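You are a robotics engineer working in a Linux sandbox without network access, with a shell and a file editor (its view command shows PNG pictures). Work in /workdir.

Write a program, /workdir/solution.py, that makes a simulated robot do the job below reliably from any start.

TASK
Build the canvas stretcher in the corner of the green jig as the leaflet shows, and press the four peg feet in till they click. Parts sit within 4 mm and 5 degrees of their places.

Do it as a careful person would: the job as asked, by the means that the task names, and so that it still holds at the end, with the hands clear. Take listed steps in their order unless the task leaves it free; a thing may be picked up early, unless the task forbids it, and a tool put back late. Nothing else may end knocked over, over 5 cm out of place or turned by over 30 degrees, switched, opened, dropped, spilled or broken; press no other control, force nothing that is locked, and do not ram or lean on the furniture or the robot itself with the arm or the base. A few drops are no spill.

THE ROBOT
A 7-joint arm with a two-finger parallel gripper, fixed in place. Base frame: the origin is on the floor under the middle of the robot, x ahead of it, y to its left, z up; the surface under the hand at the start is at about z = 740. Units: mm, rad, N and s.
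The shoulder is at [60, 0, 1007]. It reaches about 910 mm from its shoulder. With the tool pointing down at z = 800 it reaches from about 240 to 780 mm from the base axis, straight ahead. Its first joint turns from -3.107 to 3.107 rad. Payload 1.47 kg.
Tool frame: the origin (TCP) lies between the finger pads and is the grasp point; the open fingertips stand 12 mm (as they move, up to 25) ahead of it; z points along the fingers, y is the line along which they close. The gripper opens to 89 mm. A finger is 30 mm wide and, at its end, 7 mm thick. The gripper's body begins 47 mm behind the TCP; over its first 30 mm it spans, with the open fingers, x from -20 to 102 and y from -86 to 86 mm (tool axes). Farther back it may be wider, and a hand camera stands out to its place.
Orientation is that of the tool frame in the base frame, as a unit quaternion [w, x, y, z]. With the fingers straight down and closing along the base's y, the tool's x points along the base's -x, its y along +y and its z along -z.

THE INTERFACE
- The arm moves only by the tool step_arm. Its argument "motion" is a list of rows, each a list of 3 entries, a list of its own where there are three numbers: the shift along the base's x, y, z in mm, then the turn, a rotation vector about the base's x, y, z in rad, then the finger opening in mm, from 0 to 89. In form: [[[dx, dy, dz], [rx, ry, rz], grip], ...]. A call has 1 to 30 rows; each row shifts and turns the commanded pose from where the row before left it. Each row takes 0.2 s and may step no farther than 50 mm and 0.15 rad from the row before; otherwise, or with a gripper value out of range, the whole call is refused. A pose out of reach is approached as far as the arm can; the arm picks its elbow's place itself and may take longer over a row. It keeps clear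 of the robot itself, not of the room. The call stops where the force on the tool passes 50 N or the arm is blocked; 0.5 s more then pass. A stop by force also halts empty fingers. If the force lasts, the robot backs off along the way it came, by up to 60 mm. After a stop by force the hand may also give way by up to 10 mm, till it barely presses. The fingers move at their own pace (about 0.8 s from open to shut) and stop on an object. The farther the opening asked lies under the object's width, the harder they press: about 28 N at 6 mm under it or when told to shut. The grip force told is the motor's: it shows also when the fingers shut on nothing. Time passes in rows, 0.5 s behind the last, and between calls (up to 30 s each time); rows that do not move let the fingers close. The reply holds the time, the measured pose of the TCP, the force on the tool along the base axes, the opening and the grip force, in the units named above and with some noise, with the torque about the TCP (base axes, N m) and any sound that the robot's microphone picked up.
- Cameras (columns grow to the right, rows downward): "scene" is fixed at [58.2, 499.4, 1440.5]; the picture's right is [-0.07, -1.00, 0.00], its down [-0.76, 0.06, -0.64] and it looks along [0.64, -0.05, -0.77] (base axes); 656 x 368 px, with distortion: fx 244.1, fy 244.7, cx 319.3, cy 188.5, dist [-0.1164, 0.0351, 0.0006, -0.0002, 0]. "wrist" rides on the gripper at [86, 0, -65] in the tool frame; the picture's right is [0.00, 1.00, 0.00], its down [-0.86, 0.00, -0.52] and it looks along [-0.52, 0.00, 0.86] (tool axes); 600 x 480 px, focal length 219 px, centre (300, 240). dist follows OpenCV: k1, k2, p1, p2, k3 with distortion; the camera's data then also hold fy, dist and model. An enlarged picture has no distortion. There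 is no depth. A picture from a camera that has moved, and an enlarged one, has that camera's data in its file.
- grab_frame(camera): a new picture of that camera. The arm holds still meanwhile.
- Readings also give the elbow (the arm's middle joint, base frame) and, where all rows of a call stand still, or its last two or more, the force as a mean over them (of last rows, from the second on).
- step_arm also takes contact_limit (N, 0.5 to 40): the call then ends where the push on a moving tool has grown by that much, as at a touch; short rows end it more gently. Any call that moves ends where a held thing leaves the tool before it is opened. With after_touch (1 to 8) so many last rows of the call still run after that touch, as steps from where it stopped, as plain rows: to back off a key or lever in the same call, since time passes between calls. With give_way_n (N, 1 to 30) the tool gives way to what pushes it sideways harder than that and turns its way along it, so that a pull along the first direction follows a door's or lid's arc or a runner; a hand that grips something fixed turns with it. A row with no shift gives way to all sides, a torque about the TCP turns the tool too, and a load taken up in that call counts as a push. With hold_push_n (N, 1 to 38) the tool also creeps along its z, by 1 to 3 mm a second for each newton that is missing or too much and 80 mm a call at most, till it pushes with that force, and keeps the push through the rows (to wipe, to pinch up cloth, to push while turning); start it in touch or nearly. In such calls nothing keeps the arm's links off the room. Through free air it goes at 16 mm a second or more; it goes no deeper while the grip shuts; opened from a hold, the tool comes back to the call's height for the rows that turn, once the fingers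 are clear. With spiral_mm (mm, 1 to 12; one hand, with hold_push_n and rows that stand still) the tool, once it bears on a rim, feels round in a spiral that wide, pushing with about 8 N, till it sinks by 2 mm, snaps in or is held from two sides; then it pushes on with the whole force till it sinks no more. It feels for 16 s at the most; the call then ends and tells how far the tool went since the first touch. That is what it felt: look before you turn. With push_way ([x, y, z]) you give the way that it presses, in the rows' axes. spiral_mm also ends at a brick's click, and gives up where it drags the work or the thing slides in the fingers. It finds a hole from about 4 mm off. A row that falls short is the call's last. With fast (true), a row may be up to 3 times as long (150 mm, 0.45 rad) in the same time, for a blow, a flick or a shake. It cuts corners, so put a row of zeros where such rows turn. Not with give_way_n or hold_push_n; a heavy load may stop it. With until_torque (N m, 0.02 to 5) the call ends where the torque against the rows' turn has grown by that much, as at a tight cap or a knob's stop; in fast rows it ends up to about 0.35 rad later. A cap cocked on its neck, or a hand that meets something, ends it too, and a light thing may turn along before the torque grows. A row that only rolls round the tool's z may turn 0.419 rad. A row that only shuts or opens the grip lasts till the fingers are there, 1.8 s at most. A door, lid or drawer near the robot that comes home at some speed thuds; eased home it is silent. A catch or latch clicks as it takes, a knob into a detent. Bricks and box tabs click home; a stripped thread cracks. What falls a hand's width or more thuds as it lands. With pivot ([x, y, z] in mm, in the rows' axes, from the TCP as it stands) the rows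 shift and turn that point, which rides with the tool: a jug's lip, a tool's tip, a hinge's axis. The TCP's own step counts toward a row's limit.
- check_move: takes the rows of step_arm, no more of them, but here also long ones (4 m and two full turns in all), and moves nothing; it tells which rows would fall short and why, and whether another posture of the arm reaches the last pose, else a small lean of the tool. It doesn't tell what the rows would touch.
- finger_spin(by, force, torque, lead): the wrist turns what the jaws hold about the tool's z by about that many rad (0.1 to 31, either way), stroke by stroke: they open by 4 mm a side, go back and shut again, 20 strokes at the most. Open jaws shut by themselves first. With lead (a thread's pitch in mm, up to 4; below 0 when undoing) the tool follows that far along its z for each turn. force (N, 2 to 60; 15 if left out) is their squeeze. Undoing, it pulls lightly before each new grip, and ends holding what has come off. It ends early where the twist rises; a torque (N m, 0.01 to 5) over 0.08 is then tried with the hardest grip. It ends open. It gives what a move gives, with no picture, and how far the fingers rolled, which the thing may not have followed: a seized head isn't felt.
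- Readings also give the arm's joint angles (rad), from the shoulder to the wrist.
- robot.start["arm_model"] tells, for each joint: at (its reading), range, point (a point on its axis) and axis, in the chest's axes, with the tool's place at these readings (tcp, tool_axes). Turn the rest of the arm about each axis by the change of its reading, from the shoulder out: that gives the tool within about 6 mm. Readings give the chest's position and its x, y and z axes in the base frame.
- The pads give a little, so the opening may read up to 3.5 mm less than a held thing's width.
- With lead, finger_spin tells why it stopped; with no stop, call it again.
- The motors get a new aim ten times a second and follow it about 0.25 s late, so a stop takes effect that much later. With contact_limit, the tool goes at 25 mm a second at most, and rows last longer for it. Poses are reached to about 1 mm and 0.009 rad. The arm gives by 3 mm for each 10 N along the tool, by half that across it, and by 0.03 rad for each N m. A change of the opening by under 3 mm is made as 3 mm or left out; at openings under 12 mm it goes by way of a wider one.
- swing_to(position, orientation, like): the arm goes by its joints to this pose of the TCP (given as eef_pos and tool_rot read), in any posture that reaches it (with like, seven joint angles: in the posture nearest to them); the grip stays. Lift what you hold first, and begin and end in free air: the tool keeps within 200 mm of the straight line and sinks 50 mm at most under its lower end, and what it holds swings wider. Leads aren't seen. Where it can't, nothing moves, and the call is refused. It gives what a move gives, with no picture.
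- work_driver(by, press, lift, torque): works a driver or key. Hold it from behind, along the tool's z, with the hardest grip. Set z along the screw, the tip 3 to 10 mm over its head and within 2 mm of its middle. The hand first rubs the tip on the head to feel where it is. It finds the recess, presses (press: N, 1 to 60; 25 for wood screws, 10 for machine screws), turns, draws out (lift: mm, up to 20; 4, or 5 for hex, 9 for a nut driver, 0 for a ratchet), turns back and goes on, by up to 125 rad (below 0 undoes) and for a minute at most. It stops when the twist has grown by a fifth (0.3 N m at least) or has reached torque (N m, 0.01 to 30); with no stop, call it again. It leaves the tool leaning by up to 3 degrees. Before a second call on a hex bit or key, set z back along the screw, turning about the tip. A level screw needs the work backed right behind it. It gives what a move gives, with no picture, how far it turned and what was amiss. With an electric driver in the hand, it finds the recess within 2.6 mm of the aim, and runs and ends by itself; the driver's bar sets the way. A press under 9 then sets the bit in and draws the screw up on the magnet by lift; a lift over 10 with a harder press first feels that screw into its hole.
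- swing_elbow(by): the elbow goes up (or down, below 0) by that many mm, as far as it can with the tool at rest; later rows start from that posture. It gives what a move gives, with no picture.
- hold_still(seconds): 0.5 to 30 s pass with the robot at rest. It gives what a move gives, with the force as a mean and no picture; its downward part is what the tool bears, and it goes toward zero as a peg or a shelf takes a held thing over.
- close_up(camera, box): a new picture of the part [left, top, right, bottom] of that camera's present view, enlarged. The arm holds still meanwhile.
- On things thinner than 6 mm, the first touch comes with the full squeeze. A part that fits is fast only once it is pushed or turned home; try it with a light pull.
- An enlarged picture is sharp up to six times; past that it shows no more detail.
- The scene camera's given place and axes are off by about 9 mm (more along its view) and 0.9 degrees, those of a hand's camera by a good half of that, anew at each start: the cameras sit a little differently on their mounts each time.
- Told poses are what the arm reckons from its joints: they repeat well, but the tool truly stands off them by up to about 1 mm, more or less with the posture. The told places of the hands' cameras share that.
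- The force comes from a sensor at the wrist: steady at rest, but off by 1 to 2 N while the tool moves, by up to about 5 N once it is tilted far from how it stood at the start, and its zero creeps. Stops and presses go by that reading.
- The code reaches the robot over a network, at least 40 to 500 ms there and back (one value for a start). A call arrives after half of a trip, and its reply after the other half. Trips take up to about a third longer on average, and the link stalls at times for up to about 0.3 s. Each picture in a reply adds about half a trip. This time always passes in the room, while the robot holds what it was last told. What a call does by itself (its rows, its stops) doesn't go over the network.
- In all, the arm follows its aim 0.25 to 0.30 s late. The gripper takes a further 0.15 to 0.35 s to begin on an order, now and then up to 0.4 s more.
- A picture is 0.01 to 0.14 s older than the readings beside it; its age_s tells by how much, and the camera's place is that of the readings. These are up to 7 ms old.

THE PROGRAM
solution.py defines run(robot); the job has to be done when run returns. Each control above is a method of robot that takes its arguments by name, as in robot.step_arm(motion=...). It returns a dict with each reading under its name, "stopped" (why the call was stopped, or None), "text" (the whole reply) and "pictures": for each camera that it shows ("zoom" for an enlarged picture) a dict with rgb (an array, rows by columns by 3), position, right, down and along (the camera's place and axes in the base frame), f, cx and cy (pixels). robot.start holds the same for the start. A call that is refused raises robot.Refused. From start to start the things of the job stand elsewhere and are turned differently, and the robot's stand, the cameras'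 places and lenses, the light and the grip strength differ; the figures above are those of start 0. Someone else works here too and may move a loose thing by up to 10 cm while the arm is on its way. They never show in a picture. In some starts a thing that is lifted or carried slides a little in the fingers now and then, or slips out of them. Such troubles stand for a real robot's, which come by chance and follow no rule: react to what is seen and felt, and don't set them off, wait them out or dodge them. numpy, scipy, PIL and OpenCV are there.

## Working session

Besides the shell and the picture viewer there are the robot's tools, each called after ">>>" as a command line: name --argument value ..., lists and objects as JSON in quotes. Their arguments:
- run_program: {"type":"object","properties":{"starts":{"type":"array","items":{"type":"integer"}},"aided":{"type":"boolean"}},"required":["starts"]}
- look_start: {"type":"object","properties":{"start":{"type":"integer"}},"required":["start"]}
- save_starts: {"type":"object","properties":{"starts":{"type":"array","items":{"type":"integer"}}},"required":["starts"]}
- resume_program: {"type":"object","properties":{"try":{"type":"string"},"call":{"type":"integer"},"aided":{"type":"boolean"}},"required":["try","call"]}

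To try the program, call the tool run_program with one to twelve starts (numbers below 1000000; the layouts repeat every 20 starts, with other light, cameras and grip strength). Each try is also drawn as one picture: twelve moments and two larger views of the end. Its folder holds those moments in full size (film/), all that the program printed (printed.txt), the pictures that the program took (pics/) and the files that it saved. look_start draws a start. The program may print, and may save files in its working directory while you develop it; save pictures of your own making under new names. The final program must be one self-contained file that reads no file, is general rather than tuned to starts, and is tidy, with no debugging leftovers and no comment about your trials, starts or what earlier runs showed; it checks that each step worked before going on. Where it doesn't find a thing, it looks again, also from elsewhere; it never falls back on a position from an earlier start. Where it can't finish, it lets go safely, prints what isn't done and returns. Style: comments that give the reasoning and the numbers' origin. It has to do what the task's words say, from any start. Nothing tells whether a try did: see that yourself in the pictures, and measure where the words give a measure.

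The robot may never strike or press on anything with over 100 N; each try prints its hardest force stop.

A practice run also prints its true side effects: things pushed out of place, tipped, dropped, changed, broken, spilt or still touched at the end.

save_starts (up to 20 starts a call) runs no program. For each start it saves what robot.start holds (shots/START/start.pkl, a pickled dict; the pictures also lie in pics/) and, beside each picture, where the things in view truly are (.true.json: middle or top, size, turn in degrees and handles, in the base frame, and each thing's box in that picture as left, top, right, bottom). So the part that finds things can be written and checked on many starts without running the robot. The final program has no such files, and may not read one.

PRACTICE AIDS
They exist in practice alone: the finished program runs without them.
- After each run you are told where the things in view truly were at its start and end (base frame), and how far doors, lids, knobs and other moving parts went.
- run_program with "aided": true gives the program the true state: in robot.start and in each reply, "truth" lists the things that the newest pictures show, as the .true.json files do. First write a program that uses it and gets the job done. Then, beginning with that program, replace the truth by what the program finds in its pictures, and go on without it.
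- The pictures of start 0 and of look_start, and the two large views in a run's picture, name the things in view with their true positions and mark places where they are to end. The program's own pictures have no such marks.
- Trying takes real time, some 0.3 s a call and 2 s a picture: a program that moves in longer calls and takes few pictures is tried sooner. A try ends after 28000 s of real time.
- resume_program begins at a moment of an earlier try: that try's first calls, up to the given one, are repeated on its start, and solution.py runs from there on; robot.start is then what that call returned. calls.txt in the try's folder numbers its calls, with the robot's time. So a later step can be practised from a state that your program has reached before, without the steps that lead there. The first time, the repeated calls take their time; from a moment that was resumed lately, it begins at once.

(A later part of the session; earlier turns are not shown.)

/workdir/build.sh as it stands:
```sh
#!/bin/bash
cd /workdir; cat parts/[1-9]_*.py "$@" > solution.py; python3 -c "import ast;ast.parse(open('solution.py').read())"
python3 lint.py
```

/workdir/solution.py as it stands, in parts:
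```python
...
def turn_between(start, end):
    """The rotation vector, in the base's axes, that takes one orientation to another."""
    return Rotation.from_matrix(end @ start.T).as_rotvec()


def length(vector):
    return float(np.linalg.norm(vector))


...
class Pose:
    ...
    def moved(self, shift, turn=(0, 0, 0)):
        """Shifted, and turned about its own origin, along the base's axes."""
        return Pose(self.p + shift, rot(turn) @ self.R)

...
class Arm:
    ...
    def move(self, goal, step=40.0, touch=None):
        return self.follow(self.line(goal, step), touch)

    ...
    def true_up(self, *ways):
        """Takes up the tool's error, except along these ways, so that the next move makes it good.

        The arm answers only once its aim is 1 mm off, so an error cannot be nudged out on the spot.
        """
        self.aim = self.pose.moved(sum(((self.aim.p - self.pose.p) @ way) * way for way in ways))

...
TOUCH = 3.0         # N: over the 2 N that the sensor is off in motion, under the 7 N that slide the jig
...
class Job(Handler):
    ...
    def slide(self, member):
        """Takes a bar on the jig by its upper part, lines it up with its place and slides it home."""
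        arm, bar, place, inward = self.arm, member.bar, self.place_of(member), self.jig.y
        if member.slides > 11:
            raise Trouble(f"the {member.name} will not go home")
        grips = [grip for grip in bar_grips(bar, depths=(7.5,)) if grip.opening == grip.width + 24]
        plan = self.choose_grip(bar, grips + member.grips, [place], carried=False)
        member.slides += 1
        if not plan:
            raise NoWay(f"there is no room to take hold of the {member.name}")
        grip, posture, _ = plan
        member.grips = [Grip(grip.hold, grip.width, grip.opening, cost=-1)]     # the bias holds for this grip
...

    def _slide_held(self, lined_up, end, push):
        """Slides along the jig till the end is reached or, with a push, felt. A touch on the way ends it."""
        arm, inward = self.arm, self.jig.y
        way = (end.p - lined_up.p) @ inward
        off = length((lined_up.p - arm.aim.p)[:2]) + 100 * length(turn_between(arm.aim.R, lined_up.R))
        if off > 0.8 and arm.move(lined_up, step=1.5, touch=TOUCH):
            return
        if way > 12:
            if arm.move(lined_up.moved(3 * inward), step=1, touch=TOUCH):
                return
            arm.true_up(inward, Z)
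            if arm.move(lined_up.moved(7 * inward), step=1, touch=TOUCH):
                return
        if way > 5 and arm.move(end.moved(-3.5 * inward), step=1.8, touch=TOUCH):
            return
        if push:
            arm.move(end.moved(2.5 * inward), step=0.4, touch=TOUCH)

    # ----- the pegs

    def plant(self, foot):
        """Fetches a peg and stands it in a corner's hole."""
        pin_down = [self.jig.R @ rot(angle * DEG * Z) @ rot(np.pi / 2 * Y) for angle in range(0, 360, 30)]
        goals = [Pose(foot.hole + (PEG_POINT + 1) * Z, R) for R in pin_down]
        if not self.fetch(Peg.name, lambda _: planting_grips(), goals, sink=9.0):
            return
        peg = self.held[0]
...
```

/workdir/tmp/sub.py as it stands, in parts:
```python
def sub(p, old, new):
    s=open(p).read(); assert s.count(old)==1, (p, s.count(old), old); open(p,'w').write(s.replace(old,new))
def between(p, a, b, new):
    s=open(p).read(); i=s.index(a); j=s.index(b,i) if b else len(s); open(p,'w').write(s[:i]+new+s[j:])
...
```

```bash
cd /workdir && cat parts/4_wood.py parts/4_x_pegs.py parts/4_y_fixtures.py; cat tmp/sub.py
```

```text
# ----- bars

def bar_guesses(shot, frame, span, kinds, on_edge=False):
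    """Places where a bright strip has a bar's size, by trying every place and heading on a map."""
    cell = 2.0
    plan = Plan(shot, frame, span, cell)
    tint = tints(plan.rgb, 0.7)
    bright = cv2.GaussianBlur(np.log(np.maximum(plan.rgb @ WOOD_EDGE, 0) + 25).astype(np.float32), (0, 0), 0.6)
    layers = np.dstack([bright, plan.seen, is_wood(tint) | ~plan.seen]).astype(np.float32)
    side = int(length(bright.shape))
    found = {kind: [] for kind in kinds}
    for angle in np.arange(0, 180, 2.5):
        turn = cv2.getRotationMatrix2D((bright.shape[1] / 2, bright.shape[0] / 2), angle, 1)
        turn[:, 2] += (side - np.array(bright.shape[::-1])) / 2
        turned, seen, wood = cv2.split(cv2.warpAffine(layers, turn, (side, side)))
        seen = cv2.erode(seen, np.ones((3, 3), np.uint8)) > 0.99
        rise = [(np.roll(turned, -1, axis) - np.roll(turned, 1, axis)) * seen for axis in (0, 1)]
        for kind in kinds:
            half, body = round(kind.half / cell), round(kind.half_body / cell)
            across = round((THICK if on_edge else kind.width) / 2 / cell)
            # The slack lets a bar lie a little higher, lower or rolled, which changes its size on the map.
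            sides = [np.roll(cv2.dilate(cv2.blur((way * rise[0]).clip(-0.05, 0.15), (2 * body + 1, 1)), np.ones((3, 1))), way * across, 0)
                     for way in (-1, 1)]
            ends = [np.roll(cv2.dilate(cv2.blur((way * rise[1]).clip(-0.05, 0.15), (1, 2 * across - 3)), np.ones((1, 5))), way * half, 1)
                    for way in (-1, 1)]
            score = sum(sides) + np.minimum(*sides) + 0.6 * (sum(ends) + np.minimum(*ends))
            score *= cv2.blur(wood, (2 * body + 1, across)) ** 3
            rows, columns = np.nonzero((score > 0.12) & (score == cv2.dilate(score, np.ones((9, 15)))))
            cells = np.column_stack([columns, rows, np.ones(len(rows))]) @ cv2.invertAffineTransform(turn).T
            found[kind] += [(value, level(place, bearing(frame.x) + angle * DEG))
                            for value, place in zip(score[rows, columns], plan.place(cells))]
    return found


def is_wood(tint):
    """Pale wood, be it a bar's or the table's, under any of the lights."""
    red, blue = tint[..., 0], tint[..., 1]
    return (red > -0.1) & (red < 0.5) & (blue < -0.05) & (blue > -0.8) & (tint[..., 2] > np.log(45))


def fit_bar(shots, bar, others, ways=ANY_WAY, reaches=(7, 4, 2, 1.2), jointed=False):
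    """A bar pulled onto the pictures, and a mark from 0 to 1 for how well both sides and both ends fit."""
    # Where another bar lies flush against this one, there is no edge to be seen.
    edges = bar.edges.only(~inside(bar.pose(bar.edges.points + 2 * bar.edges.out) - 2 * bar.up, others))
    pose, shares = fit_edges(shots, edges, bar.pose, lambda pose: joined([bar.boxes(pose)[:1], others]), ways, reaches)
    # An end is borne out by its edge or by its hole. What is out of sight counts half, unless it is in a joint.
    marks = [shares.get(side, 0.5) for side in (0, 1)]
    marks += [max((shares[group] for group in end if group in shares), default=1.0 if jointed else 0.5) for end in ((2, 4), (3, 5))]
    return float(np.mean(marks) + min(marks)) / 2 * (len(shares) >= 3 - jointed), Bar(bar.kind, pose, bar.on_edge)


def fit_loose_bar(shots, bar, others):
    """As fit_bar, for a bar that may lie rolled over a board's edge: 6 mm under one side make 15 degrees."""
    best = fit_bar(shots, bar, others)
    middle = best[1].pose.p if best[0] > 0.3 else bar.pose.p
    for roll in (-15, 15, 0) * (0.25 < best[0] < 0.85):
        rolled = Pose(middle, along_axis(middle, best[1].pose.x).R @ rot((roll + 90 * bar.on_edge) * DEG * X))
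        best = max(best, fit_bar(shots, Bar(bar.kind, rolled, bar.on_edge), others, reaches=(3, 2, 1.2)), key=lambda fit: fit[0])
    return best


def fit_built_bar(shot, bar, others):
    """As fit_bar, for a bar that lies flat on the jig; one that has been shoved is sought a little farther."""
    best = fit_bar([shot], bar, others, LEVEL_WAYS, (4, 2, 1.2), jointed=True)
    for reach in (8, 16, 28):
        if best[0] < 0.8:
            wider = fit_bar([shot], bar, others, LEVEL_WAYS, (reach, reach / 2, 4, 2, 1.2), jointed=True)
            best = wider if wider[0] > best[0] + 0.1 else best
    return best


def fit_hole(shot, middle, others):
    """The middle of a hole in a level face, from where it is expected, and the share of its rim that was found."""
    pose, shares = fit_edges([shot], Edges(rim(np.zeros(3), HOLE_RADIUS, 0)), Pose(middle), lambda _: others, ANY_WAY[:2], (4, 2.5, 1.5, 0.8))
    return shares.get(0, 0.0), pose.p


def fit_held_bar(shot, bar):
    """As fit_bar, for a bar between the pads: it may have slid and tipped, but only in their plane."""
    across = bar.pose.z if bar.on_edge else bar.pose.y
    best = (0.0, bar)
    for slid, tipped in sorted(itertools.product((0, 10, -10, 20, -20, 32, -32), (0, 7, -7)), key=lambda way: length(way)):
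        if best[0] < 0.8:
            guess = Bar(bar.kind, bar.pose.moved(slid * bar.pose.x, tipped * DEG * across), bar.on_edge)
            mark, fitted = fit_bar([shot], guess, joined([]))
            shift, turn = fitted.pose.p - bar.pose.p, turn_between(bar.pose.R, fitted.pose.R)
            if mark > best[0] + 0.05 and abs(shift @ across) < 3 and length(np.cross(turn, across)) < 5 * DEG:
                pose = bar.pose.moved(shift - (shift @ across) * across, (turn @ across) * across)
                best = mark, Bar(bar.kind, pose, bar.on_edge)
    return best


def find_bars(shots, frame, span, kinds, others, on_edge=False):
    """The bars that lie on a frame's plane within a span, each with its mark."""
    found = []
    height = max(kind.width for kind in kinds) if on_edge else THICK
    guesses = [bar_guesses(shot, frame.moved(height * Z), span, kinds, on_edge) for shot in shots]
    for kind in kinds:
        tried = []
        for _, pose in sorted((guess for of_shot in guesses for guess in of_shot[kind]), key=lambda guess: -guess[0]):
            pose = pose.moved(-height / 2 * Z, on_edge * np.pi / 2 * pose.x)
            if len(tried) < 7 and all(length(pose.p - other) > 12 for other in tried) and not inside(pose.p[None], others)[0]:
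                tried.append(pose.p)
                found.append(fit_loose_bar(shots, Bar(kind, pose, on_edge), others))
    return found


def mortise_evidence(shot, bar, others):
    """What a picture says of the side, along its y, on which a long bar has the mortise for the brace.

    Above 0 speaks for +y. The mortise is a slot 25 mm wide that is darker than the wood beside it,
    or much brighter where a lamp shines in; a plain side speaks a little for the other one.
    """
    side = np.sign((shot.eye - bar.pose.p) @ bar.pose.y)
    points = bar.pose([(side * x, side * LONG.width / 2, z) for x in (-8, -4, 0, 4, 8, -26, -22, -18, 18, 22, 26) for z in (0, 1.2, 2.3)])
    if unit(shot.eye - bar.pose.p) @ bar.pose.y * side < 0.25 or not shot.sees(points).all() or blocked(shot.eye, points, others).any():
        return 0.0
    red = shot.sample(shot.project(points)[None])[0, :, 0] + 1
    ratio = 2 * np.median(red[:15]) / (np.median(red[15:24]) + np.median(red[24:]))
    return float(side * np.clip(max(0.97 - ratio, ratio - 1.25), -0.08, 0.2))


# ----- pegs

def peg_distances(cell=0.1, span=40.0):
    """A table of the distance to a peg's surface, below 0 inside it: rows by radius, columns along it."""
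    outline = np.vstack([PEG_PROFILE, PEG_PROFILE[::-1] * [1, -1]])
    solid = np.zeros((int(2 * span / cell),) * 2, np.uint8)
    cv2.fillPoly(solid, [np.round((outline + span) / cell).astype(np.int32)], 1)
    table = cv2.distanceTransform(1 - solid, cv2.DIST_L2, 0) - cv2.distanceTransform(solid, cv2.DIST_L2, 0)
    table = cv2.GaussianBlur(table * cell, (0, 0), 1.5)
    return lambda along, radius: map_coordinates(table, [(radius + span) / cell, (along + span) / cell], order=1, mode="nearest")


PEG_DISTANCE = peg_distances()


def redder(rgb, ratio):
    """Where red is over so many times green: about 3 on a peg, 2 on red cloth, 1.1 on pale wood."""
    return rgb[..., 0] - ratio * rgb[..., 1] > 4


def peg_outline(shot, point, radius=34):
    """Rays along the outline of the red patch nearest to a point, where the hand does not cut it."""
    middle, reach = shot.project(point), radius * shot.scale(point)
    # The window is redrawn at 200 cells a side, whatever the picture's scale.
    grid = middle + reach * np.stack(np.meshgrid(*[np.linspace(-1, 1, 200)] * 2), -1)
    window = cv2.GaussianBlur(shot.sample(grid), (0, 0), 0.8)
    # A peg's rim is paler than its core, so the patch may grow by 2 mm into what is just reddish.
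    core = cv2.morphologyEx(redder(window, 2.25).astype(np.uint8), cv2.MORPH_OPEN, np.ones((4, 4), np.uint8))
    outlines = patches(redder(window, 1.42) & (cv2.distanceTransform(1 - core, cv2.DIST_L2, 3) < 6), 300)
    if not outlines:
        return np.empty((0, 3))
    cells = max(outlines, key=lambda outline: cv2.pointPolygonTest(outline, (100, 100), True))[::3]
    cells = cells[(cells > 0).all(1) & (cells < 199).all(1)]
    rays = shot.rays(grid[cells[:, 1], cells[:, 0]])
    return rays[shot.sees(shot.eye + rays * length(point - shot.eye), grow=1.0)]


def peg_misses(shot, rays, pose):
    """By how much each ray passes the peg; a ray of its outline just grazes it."""
    depths = (rays @ (pose([5, 0, 0]) - shot.eye))[:, None] + np.linspace(-19, 19, 39)
    local = pose.local(shot.eye + depths[..., None] * rays[:, None])
    return PEG_DISTANCE(local[..., 0], np.hypot(local[..., 1], local[..., 2])).min(1)


def fit_peg(shots, guesses, free=np.ones(5)):
    """The best fit of a peg to its outlines, and the share of these that it explains.

    free tells what may change: its place along x, y and z, its heading and its slope.
    """
    outlines = [(shot, rays) for shot in shots for rays in [peg_outline(shot, guesses[0]([3, 0, 0]))] if len(rays) > 15]
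    if not outlines:
        return 0.0, guesses[0]

    def posed(values, guess):
        values = values * free
        return along_axis(guess.p + values[:3], guess.x + (values[3] * guess.y + values[4] * guess.z) / 15)

    def misses(values, guess):
        pose = posed(values, guess)
        return np.concatenate([peg_misses(shot, rays, pose) for shot, rays in outlines] + [0.05 * values])

    fits = []
    for guess in guesses:
        for softness in (2.0, 0.4):
            best = least_squares(misses, np.zeros(5), args=(guess,), loss="cauchy", f_scale=softness,
                                 jac=lambda values, guess: slopes(misses, values, guess), max_nfev=12, xtol=1e-3)
            guess = posed(best.x, guess)
        fits.append((best.cost, guess))
    pose = min(fits, key=lambda fit: fit[0])[1]
    near = [np.abs(peg_misses(shot, rays, pose)) < 0.4 + 0.7 / shot.scale(pose.p) for shot, rays in outlines]
    return float(np.concatenate(near).mean()), pose


def slopes(function, values, *more, step=0.1):
    """The Jacobian by steps wide enough to bridge the cells of a table."""
    at = function(values, *more)
    return np.column_stack([(function(values + step * way, *more) - at) / step for way in np.eye(len(values))])


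def fit_loose_peg(shots, peg):
    """As fit_peg, from where a peg was seen; from afar its two ends may have been mistaken."""
    mark, pose = fit_peg(shots, [peg.pose, along_axis(peg.pose([5, 0, 0]), -peg.pose.x)])
    if mark < 0.8:      # it may have turned, or stand on its head
        mark, pose = fit_peg(shots, [pose] + [along_axis(peg.pose.p, way) for way in (peg.pose.y, -peg.pose.y, Z)])
    return mark, Peg(pose)


def fit_peg_at_height(shot, peg):
    """As fit_peg, from one picture: the peg's height and slope are kept."""
    mark, pose = fit_peg([shot], [peg.pose], free=np.array([1, 1, 0, 1, 0]))
    return mark, Peg(pose)


def fit_held_peg(shot, peg):
    """A peg between the pads and its mark. The size of its head tells how far off it is."""
    shot.hand = joined([])      # the edges are chosen to lie clear of the pads
    pose, shares = fit_edges([shot], HELD_PEG_EDGES, peg.pose, lambda _: shot.hand, reaches=(7, 4, 2, 1, 0.5))
    return min(shares.get(group, 0.0) for group in (0, 1)), Peg(pose)


def find_pegs(shots, frame, span):
    """The pegs that lie on a frame's plane within a span, each with its mark."""
    found, places = [], []
    for shot in shots:
        plan = Plan(shot, frame.moved(PEG_RADIUS * Z), span, 1.0)
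        # Seen from the side a peg's body covers 430 mm^2, and 250 from its end.
        for outline in patches(redder(cv2.GaussianBlur(plan.rgb, (0, 0), 1), 2.25) & plan.seen, 120, opening=5, closing=3):
            patch, half = rectangle(plan.place(outline))
            if half.max() < 35 and all(length(patch.p - place) > 12 for place in places):
                places.append(patch.p)
                found.append(fit_loose_peg(shots, Peg(along_axis(patch.p, patch.x if half[0] > half[1] else patch.y))))
    return found


# ----- what stands about: only its room matters, so boxes will do

def plan_masks(shots, frame, span, test, flat=False):
    """A map at 2 mm, and the cells whose tints pass a test.

    A thing with some height is drawn out to another side in each picture, so all have to agree on it.
    """
    plans = [Plan(shot, frame, span, 2.0) for shot in shots]
    passed, seen = np.array([test(tints(plan.rgb)) for plan in plans]), np.array([plan.seen for plan in plans])
    return plans[0], (passed & seen).any(0) & (flat | (passed | ~seen).all(0))


def find_slab(shots, frame, span, height, test):
    """The box of a board or of the rack, or no box. Gaps are bridged: a hole's, and a board's bars."""
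    flat = height <= BOARD
    plan, mask = plan_masks(shots, frame.moved(height * Z), span, test, flat)
    found = patches(mask, 2500 / plan.cell ** 2, opening=3 if flat else 5, closing=25 if flat else 5)
    if not found:
        return joined([])
    top, half = rectangle(plan.place(found[0]))
    half = half + plan.cell      # the outline runs through cells that lie well inside
    if not flat:
        half[half.argmin()] = RACK_WIDTH / 2
    return boxes(top, [(-half[0], half[0], -half[1], half[1], -height, 0)])


def is_blue(tint):
    return (tint[..., 1] > 0.02) & (np.abs(tint[..., 0] + 0.13) < 0.08) & (tint[..., 2] < np.log(150))


def is_brown(tint):
    return (tint[..., 0] > 0.21) & (tint[..., 0] < 0.5) & (tint[..., 1] > -0.4)


def is_white(tint):
    return (tint[..., 1] > -0.1) & (tint[..., 0] + tint[..., 1] > -0.3) & (tint[..., 2] > np.log(90))


def is_cloth(tint):
    return (tint[..., 0] > 0.52) | (tint[..., 1] < -0.52)       # red or yellow


def find_cloths(shots, frame, span):
    """Crumpled cloths as columns 20 mm square, higher the farther in they stand."""
    plan, mask = plan_masks(shots, frame.moved(15 * Z), span, is_cloth)
    heap = np.zeros(mask.shape, np.uint8)
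    cv2.fillPoly(heap, patches(mask, 4000 / plan.cell ** 2, opening=13), 1)     # a peg is too thin to stay
    depth = cv2.distanceTransform(heap, cv2.DIST_L2, 3)[::10, ::10] * plan.cell
    places = frame.local(plan.place(10 * np.argwhere(depth > 6)[:, ::-1]))
    # The heaps are up to 105 mm high.
    return boxes(frame, [(x - 10, x + 10, y - 10, y + 10, 0, min(20 + 1.5 * inward, 105))
                         for (x, y, _), inward in zip(places, depth[depth > 6])])


def leaflet_boxes(foot, width=LEAFLET_WIDTH):
    """The room that the leaflet takes, from the frame in the middle of its lower edge."""
    return boxes(foot @ Pose([0, 0, 0], rot(-LEAFLET_LEAN * X)), [(-width / 2, width / 2, 0, 100, 0, LEAFLET_HEIGHT)])


def find_leaflet(shot, frame):
    """The leaflet, from its white lower edge on the table behind the jig; None if it is not seen."""
    plan, mask = plan_masks([shot], frame, (-480, 480, 140, 420), is_white)
    for outline in patches(mask, 1000, closing=3)[:1]:
        hull = plan.place(cv2.convexHull(outline)[:, 0])
        # The lower edge is the longest chord that has all of the white behind it.
        chords = [(length(end - start), along_axis((start + end) / 2, end - start))
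                  for start, end in itertools.permutations(hull, 2) if unit(end - start) @ frame.x > 0.8]
        width, foot = max((chord for chord in chords if chord[1].local(hull)[:, 1].min() > -4), key=lambda chord: chord[0], default=(0, None))
        if width > 0.8 * LEAFLET_WIDTH:
            return leaflet_boxes(foot, LEAFLET_WIDTH + 20 + abs(LEAFLET_WIDTH - width))
    return None
def sub(p, old, new):
    s=open(p).read(); assert s.count(old)==1, (p, s.count(old), old); open(p,'w').write(s.replace(old,new))
def between(p, a, b, new):
    s=open(p).read(); i=s.index(a); j=s.index(b,i) if b else len(s); open(p,'w').write(s[:i]+new+s[j:])
G,A,T,V,W,P,F,B,H,J=['/workdir/parts/'+n+'.py' for n in '1_geom 2_arm 3_things 4_vision 4_wood 4_x_pegs 4_y_fixtures 5_bench 6_hand 7_job'.split()]
```

```bash
cd /workdir && cat > tmp/e32.py <<'EOF'
import sys; sys.path.insert(0,'tmp')
from sub import *
between(J, '    def _slide_held(', '    # ----- the pegs', '''    def _slide_held(self, lined_up, end, push):
        """Slides along the jig till the end is reached or, with a push, felt. A touch on the way ends it."""
        arm, inward = self.arm, self.jig.y

        def held_up(goal, step):
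            # The sensor's error in motion can feign a touch, so only one that comes again counts.
            return all(arm.move(goal, step, TOUCH) for _ in range(2))

        way = (end.p - lined_up.p) @ inward
        off = length((lined_up.p - arm.aim.p)[:2]) + 100 * length(turn_between(arm.aim.R, lined_up.R))
        if off > 0.8 and held_up(lined_up, 1.5):
            return
        if way > 12:        # the 10 mm before the joints serve to take up the arm's error
            if held_up(lined_up.moved(3 * inward), 1):
                return
            arm.true_up(inward, Z)
            if held_up(lined_up.moved(7 * inward), 1):
                return
        if way > 5 and held_up(end.moved(-3.5 * inward), 1.8):
            return
        if push:
            arm.move(end.moved(2.5 * inward), step=0.4, touch=TOUCH)

''')
sub(J, 'if member.slides > 11:', 'if member.slides > 13:')
EOF
python3 tmp/e32.py && ./build.sh && awk 'length>120' solution.py | wc -l && awk 'length>120 {print FILENAME":"FNR": "$0}' parts/[1-7]_*.py | cut -c1-230; cat lint.py | head -30; which black autopep8 ruff pyflakes 2>/dev/null
```

```text
32
parts/2_arm.py:127:         return float(2 * np.maximum(ease - spare, 0).sum() + abs(angles[2]) + 0.15 * abs(angles[4]) + 0.3 * (angles[5] < 0))
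parts/3_things.py:166:         return boxes(pose or self.pose, [(PEG_HEAD, PEG_SEAT, -9.5, 9.5, -9.5, 9.5), (PEG_SEAT, PEG_POINT, -3, 3, -3, 3)])
parts/4_vision.py:53:         return cv2.remap(self.rgb if image is None else image, pixels, None, cv2.INTER_LINEAR, borderMode=cv2.BORDER_REPLICATE)
parts/4_vision.py:179:     fences = np.array([[(x, 131.5, FENCE) for x in range(-140, 141, 20)] + [(-141.5, y, FENCE) for y in range(50, 121, 10)]])
parts/4_wood.py:22:             sides = [np.roll(cv2.dilate(cv2.blur((way * rise[0]).clip(-0.05, 0.15), (2 * body + 1, 1)), np.ones((3, 1))), way * across, 0)
parts/4_wood.py:24:             ends = [np.roll(cv2.dilate(cv2.blur((way * rise[1]).clip(-0.05, 0.15), (1, 2 * across - 3)), np.ones((1, 5))), way * half, 1)
parts/4_wood.py:48:     marks += [max((shares[group] for group in end if group in shares), default=1.0 if jointed else 0.5) for end in ((2, 4), (3, 5))]
parts/4_wood.py:58:         best = max(best, fit_bar(shots, Bar(bar.kind, rolled, bar.on_edge), others, reaches=(3, 2, 1.2)), key=lambda fit: fit[0])
parts/4_wood.py:74:     pose, shares = fit_edges([shot], Edges(rim(np.zeros(3), HOLE_RADIUS, 0)), Pose(middle), lambda _: others, ANY_WAY[:2], (4, 2.5, 1.5, 0.8))
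parts/4_wood.py:82:     for slid, tipped in sorted(itertools.product((0, 10, -10, 20, -20, 32, -32), (0, 7, -7)), key=lambda way: length(way)):
parts/4_wood.py:102:             if len(tried) < 7 and all(length(pose.p - other) > 12 for other in tried) and not inside(pose.p[None], others)[0]:
parts/4_wood.py:115:     points = bar.pose([(side * x, side * LONG.width / 2, z) for x in (-8, -4, 0, 4, 8, -26, -22, -18, 18, 22, 26) for z in (0, 1.2, 2.3)])
parts/4_wood.py:116:     if unit(shot.eye - bar.pose.p) @ bar.pose.y * side < 0.25 or not shot.sees(points).all() or blocked(shot.eye, points, others).any():
parts/4_x_pegs.py:12:     return lambda along, radius: map_coordinates(table, [(radius + span) / cell, (along + span) / cell], order=1, mode="nearest")
parts/4_x_pegs.py:109:         for outline in patches(redder(cv2.GaussianBlur(plan.rgb, (0, 0), 1), 2.25) & plan.seen, 120, opening=5, closing=3):
parts/4_y_fixtures.py:70:         width, foot = max((chord for chord in chords if chord[1].local(hull)[:, 1].min() > -4), key=lambda chord: chord[0], default=(0, None))
parts/5_bench.py:43:         return next((angles for angles in self.arm.postures(pose) if gap(self.arm.link_boxes(angles), obstacles) > 15), None)
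parts/5_bench.py:70:         if not (arm.aim.p[2] + 30 < higher.p[2] < self.table + 400 and self._swing_is_clear(arm.angles, lifted, obstacles)):
parts/5_bench.py:183:                 for place, way in (((120 * side, 50), -self.jig.y), ((-70 * side, -10), side * self.jig.x - 0.15 * self.jig.y)):
parts/5_bench.py:246:             eyes = [(side * 250, 60 - sway), (side * (400 + abs(sway)), sway - 70)] if side else [(80, sway), (-80, sway - 40)]
parts/5_bench.py:256:         zones = [(views[1], table.moved(BOARD / 2 * Z), (60, 660, -280, 280)), (views[0], self.jig, (-280, 280, -270, 270)),
parts/6_hand.py:34:     return Grip(Pose(spot * X - R @ [on_pad[0], 0, tip(width) - on_pad[1]], R), width, width + room, cost + (22 - room) / 20)
parts/6_hand.py:60:             (90, (PEG_HEAD + PEG_POINT) / 2, PEG_POINT - PEG_HEAD, 11.5, 0.9), (45, 1, 34, 8, 1.5), (-45, 1, 34, 8, 1.5)]
parts/6_hand.py:127:             if cost < best[0] - 0.05 and (not carried or any(self.carry_paths(part, grip.hold, grip.width, start, posture_at(start), goal))):
parts/6_hand.py:139:             first, last = Pose((start @ inside_hand).p, start.R).at_height(height), Pose(goal.p, goal.R @ hold.R).at_height(height)
parts/6_hand.py:143:                 path = [first] + [pose for a, b in legs for pose in turning_path(a, b, other_way and a.R is not b.R and not np.allclose(a.R, b.R))]
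parts/6_hand.py:150:                 if postures and all(gap(self.arm.link_boxes(angles), obstacles, 16) > 12 * margin for angles in postures[::3]):
parts/6_hand.py:259:                 room = min(margin + (25 if isinstance(part, Bar) else -20), gap(part.boxes(pose), things, 28) if margin > -20 else 0)
parts/7_job.py:117:         parts = sorted((part for part in self.loose if part.name == name), key=lambda part: length(part.pose.p - self.jig.p))
parts/7_job.py:190:         taken = start.towards(taken, 6 / max(length(taken.p - start.p) + 40 * length(turn_between(start.R, taken.R)), 6))
parts/7_job.py:312:         over = min(overs, key=lambda pose: arm.strain(self.posture_for(pose)) + self.crowding(pose.moved(-25 * Z), 0, foot.peg)
parts/7_job.py:345:     print("Not done: " + ", ".join(job.undone()) + "." if job.undone() else "The stretcher is built and its four pegs have clicked in.")
import ast, builtins, symtable, sys, re
src=open('/workdir/solution.py').read(); tree=ast.parse(src)
top=symtable.symtable(src,'s','exec'); defined={s.get_name() for s in top.get_symbols() if s.is_assigned() or s.is_imported() or s.is_namespace()}|set(dir(builtins))
used=set()
def walk(t):
    for s in t.get_symbols():
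        if s.is_referenced() and (s.is_global() or t is top):
            used.add(s.get_name())
            if s.get_name() not in defined: print('UNDEFINED',s.get_name(),'in',t.get_name())
    for c in t.get_children(): walk(c)
walk(top)
attrs={n.attr for n in ast.walk(tree) if isinstance(n,ast.Attribute) and isinstance(n.ctx,ast.Load)}
meth={f.name for c in tree.body if isinstance(c,ast.ClassDef) for f in c.body if isinstance(f,ast.FunctionDef)}
stored={n.attr for n in ast.walk(tree) if isinstance(n,ast.Attribute) and isinstance(n.ctx,ast.Store)}
for n in ast.walk(tree):
    if isinstance(n,ast.Attribute) and isinstance(n.value,ast.Name) and n.value.id in('self','arm') and n.attr not in meth|stored|{'__dict__','name'}: print('ATTR?',n.attr,n.lineno)
if len(sys.argv)>1:
    print('unused',sorted(defined-used-set(dir(builtins))),sorted(m for m in meth-attrs if not m.startswith('__')), sorted(stored-attrs))
```

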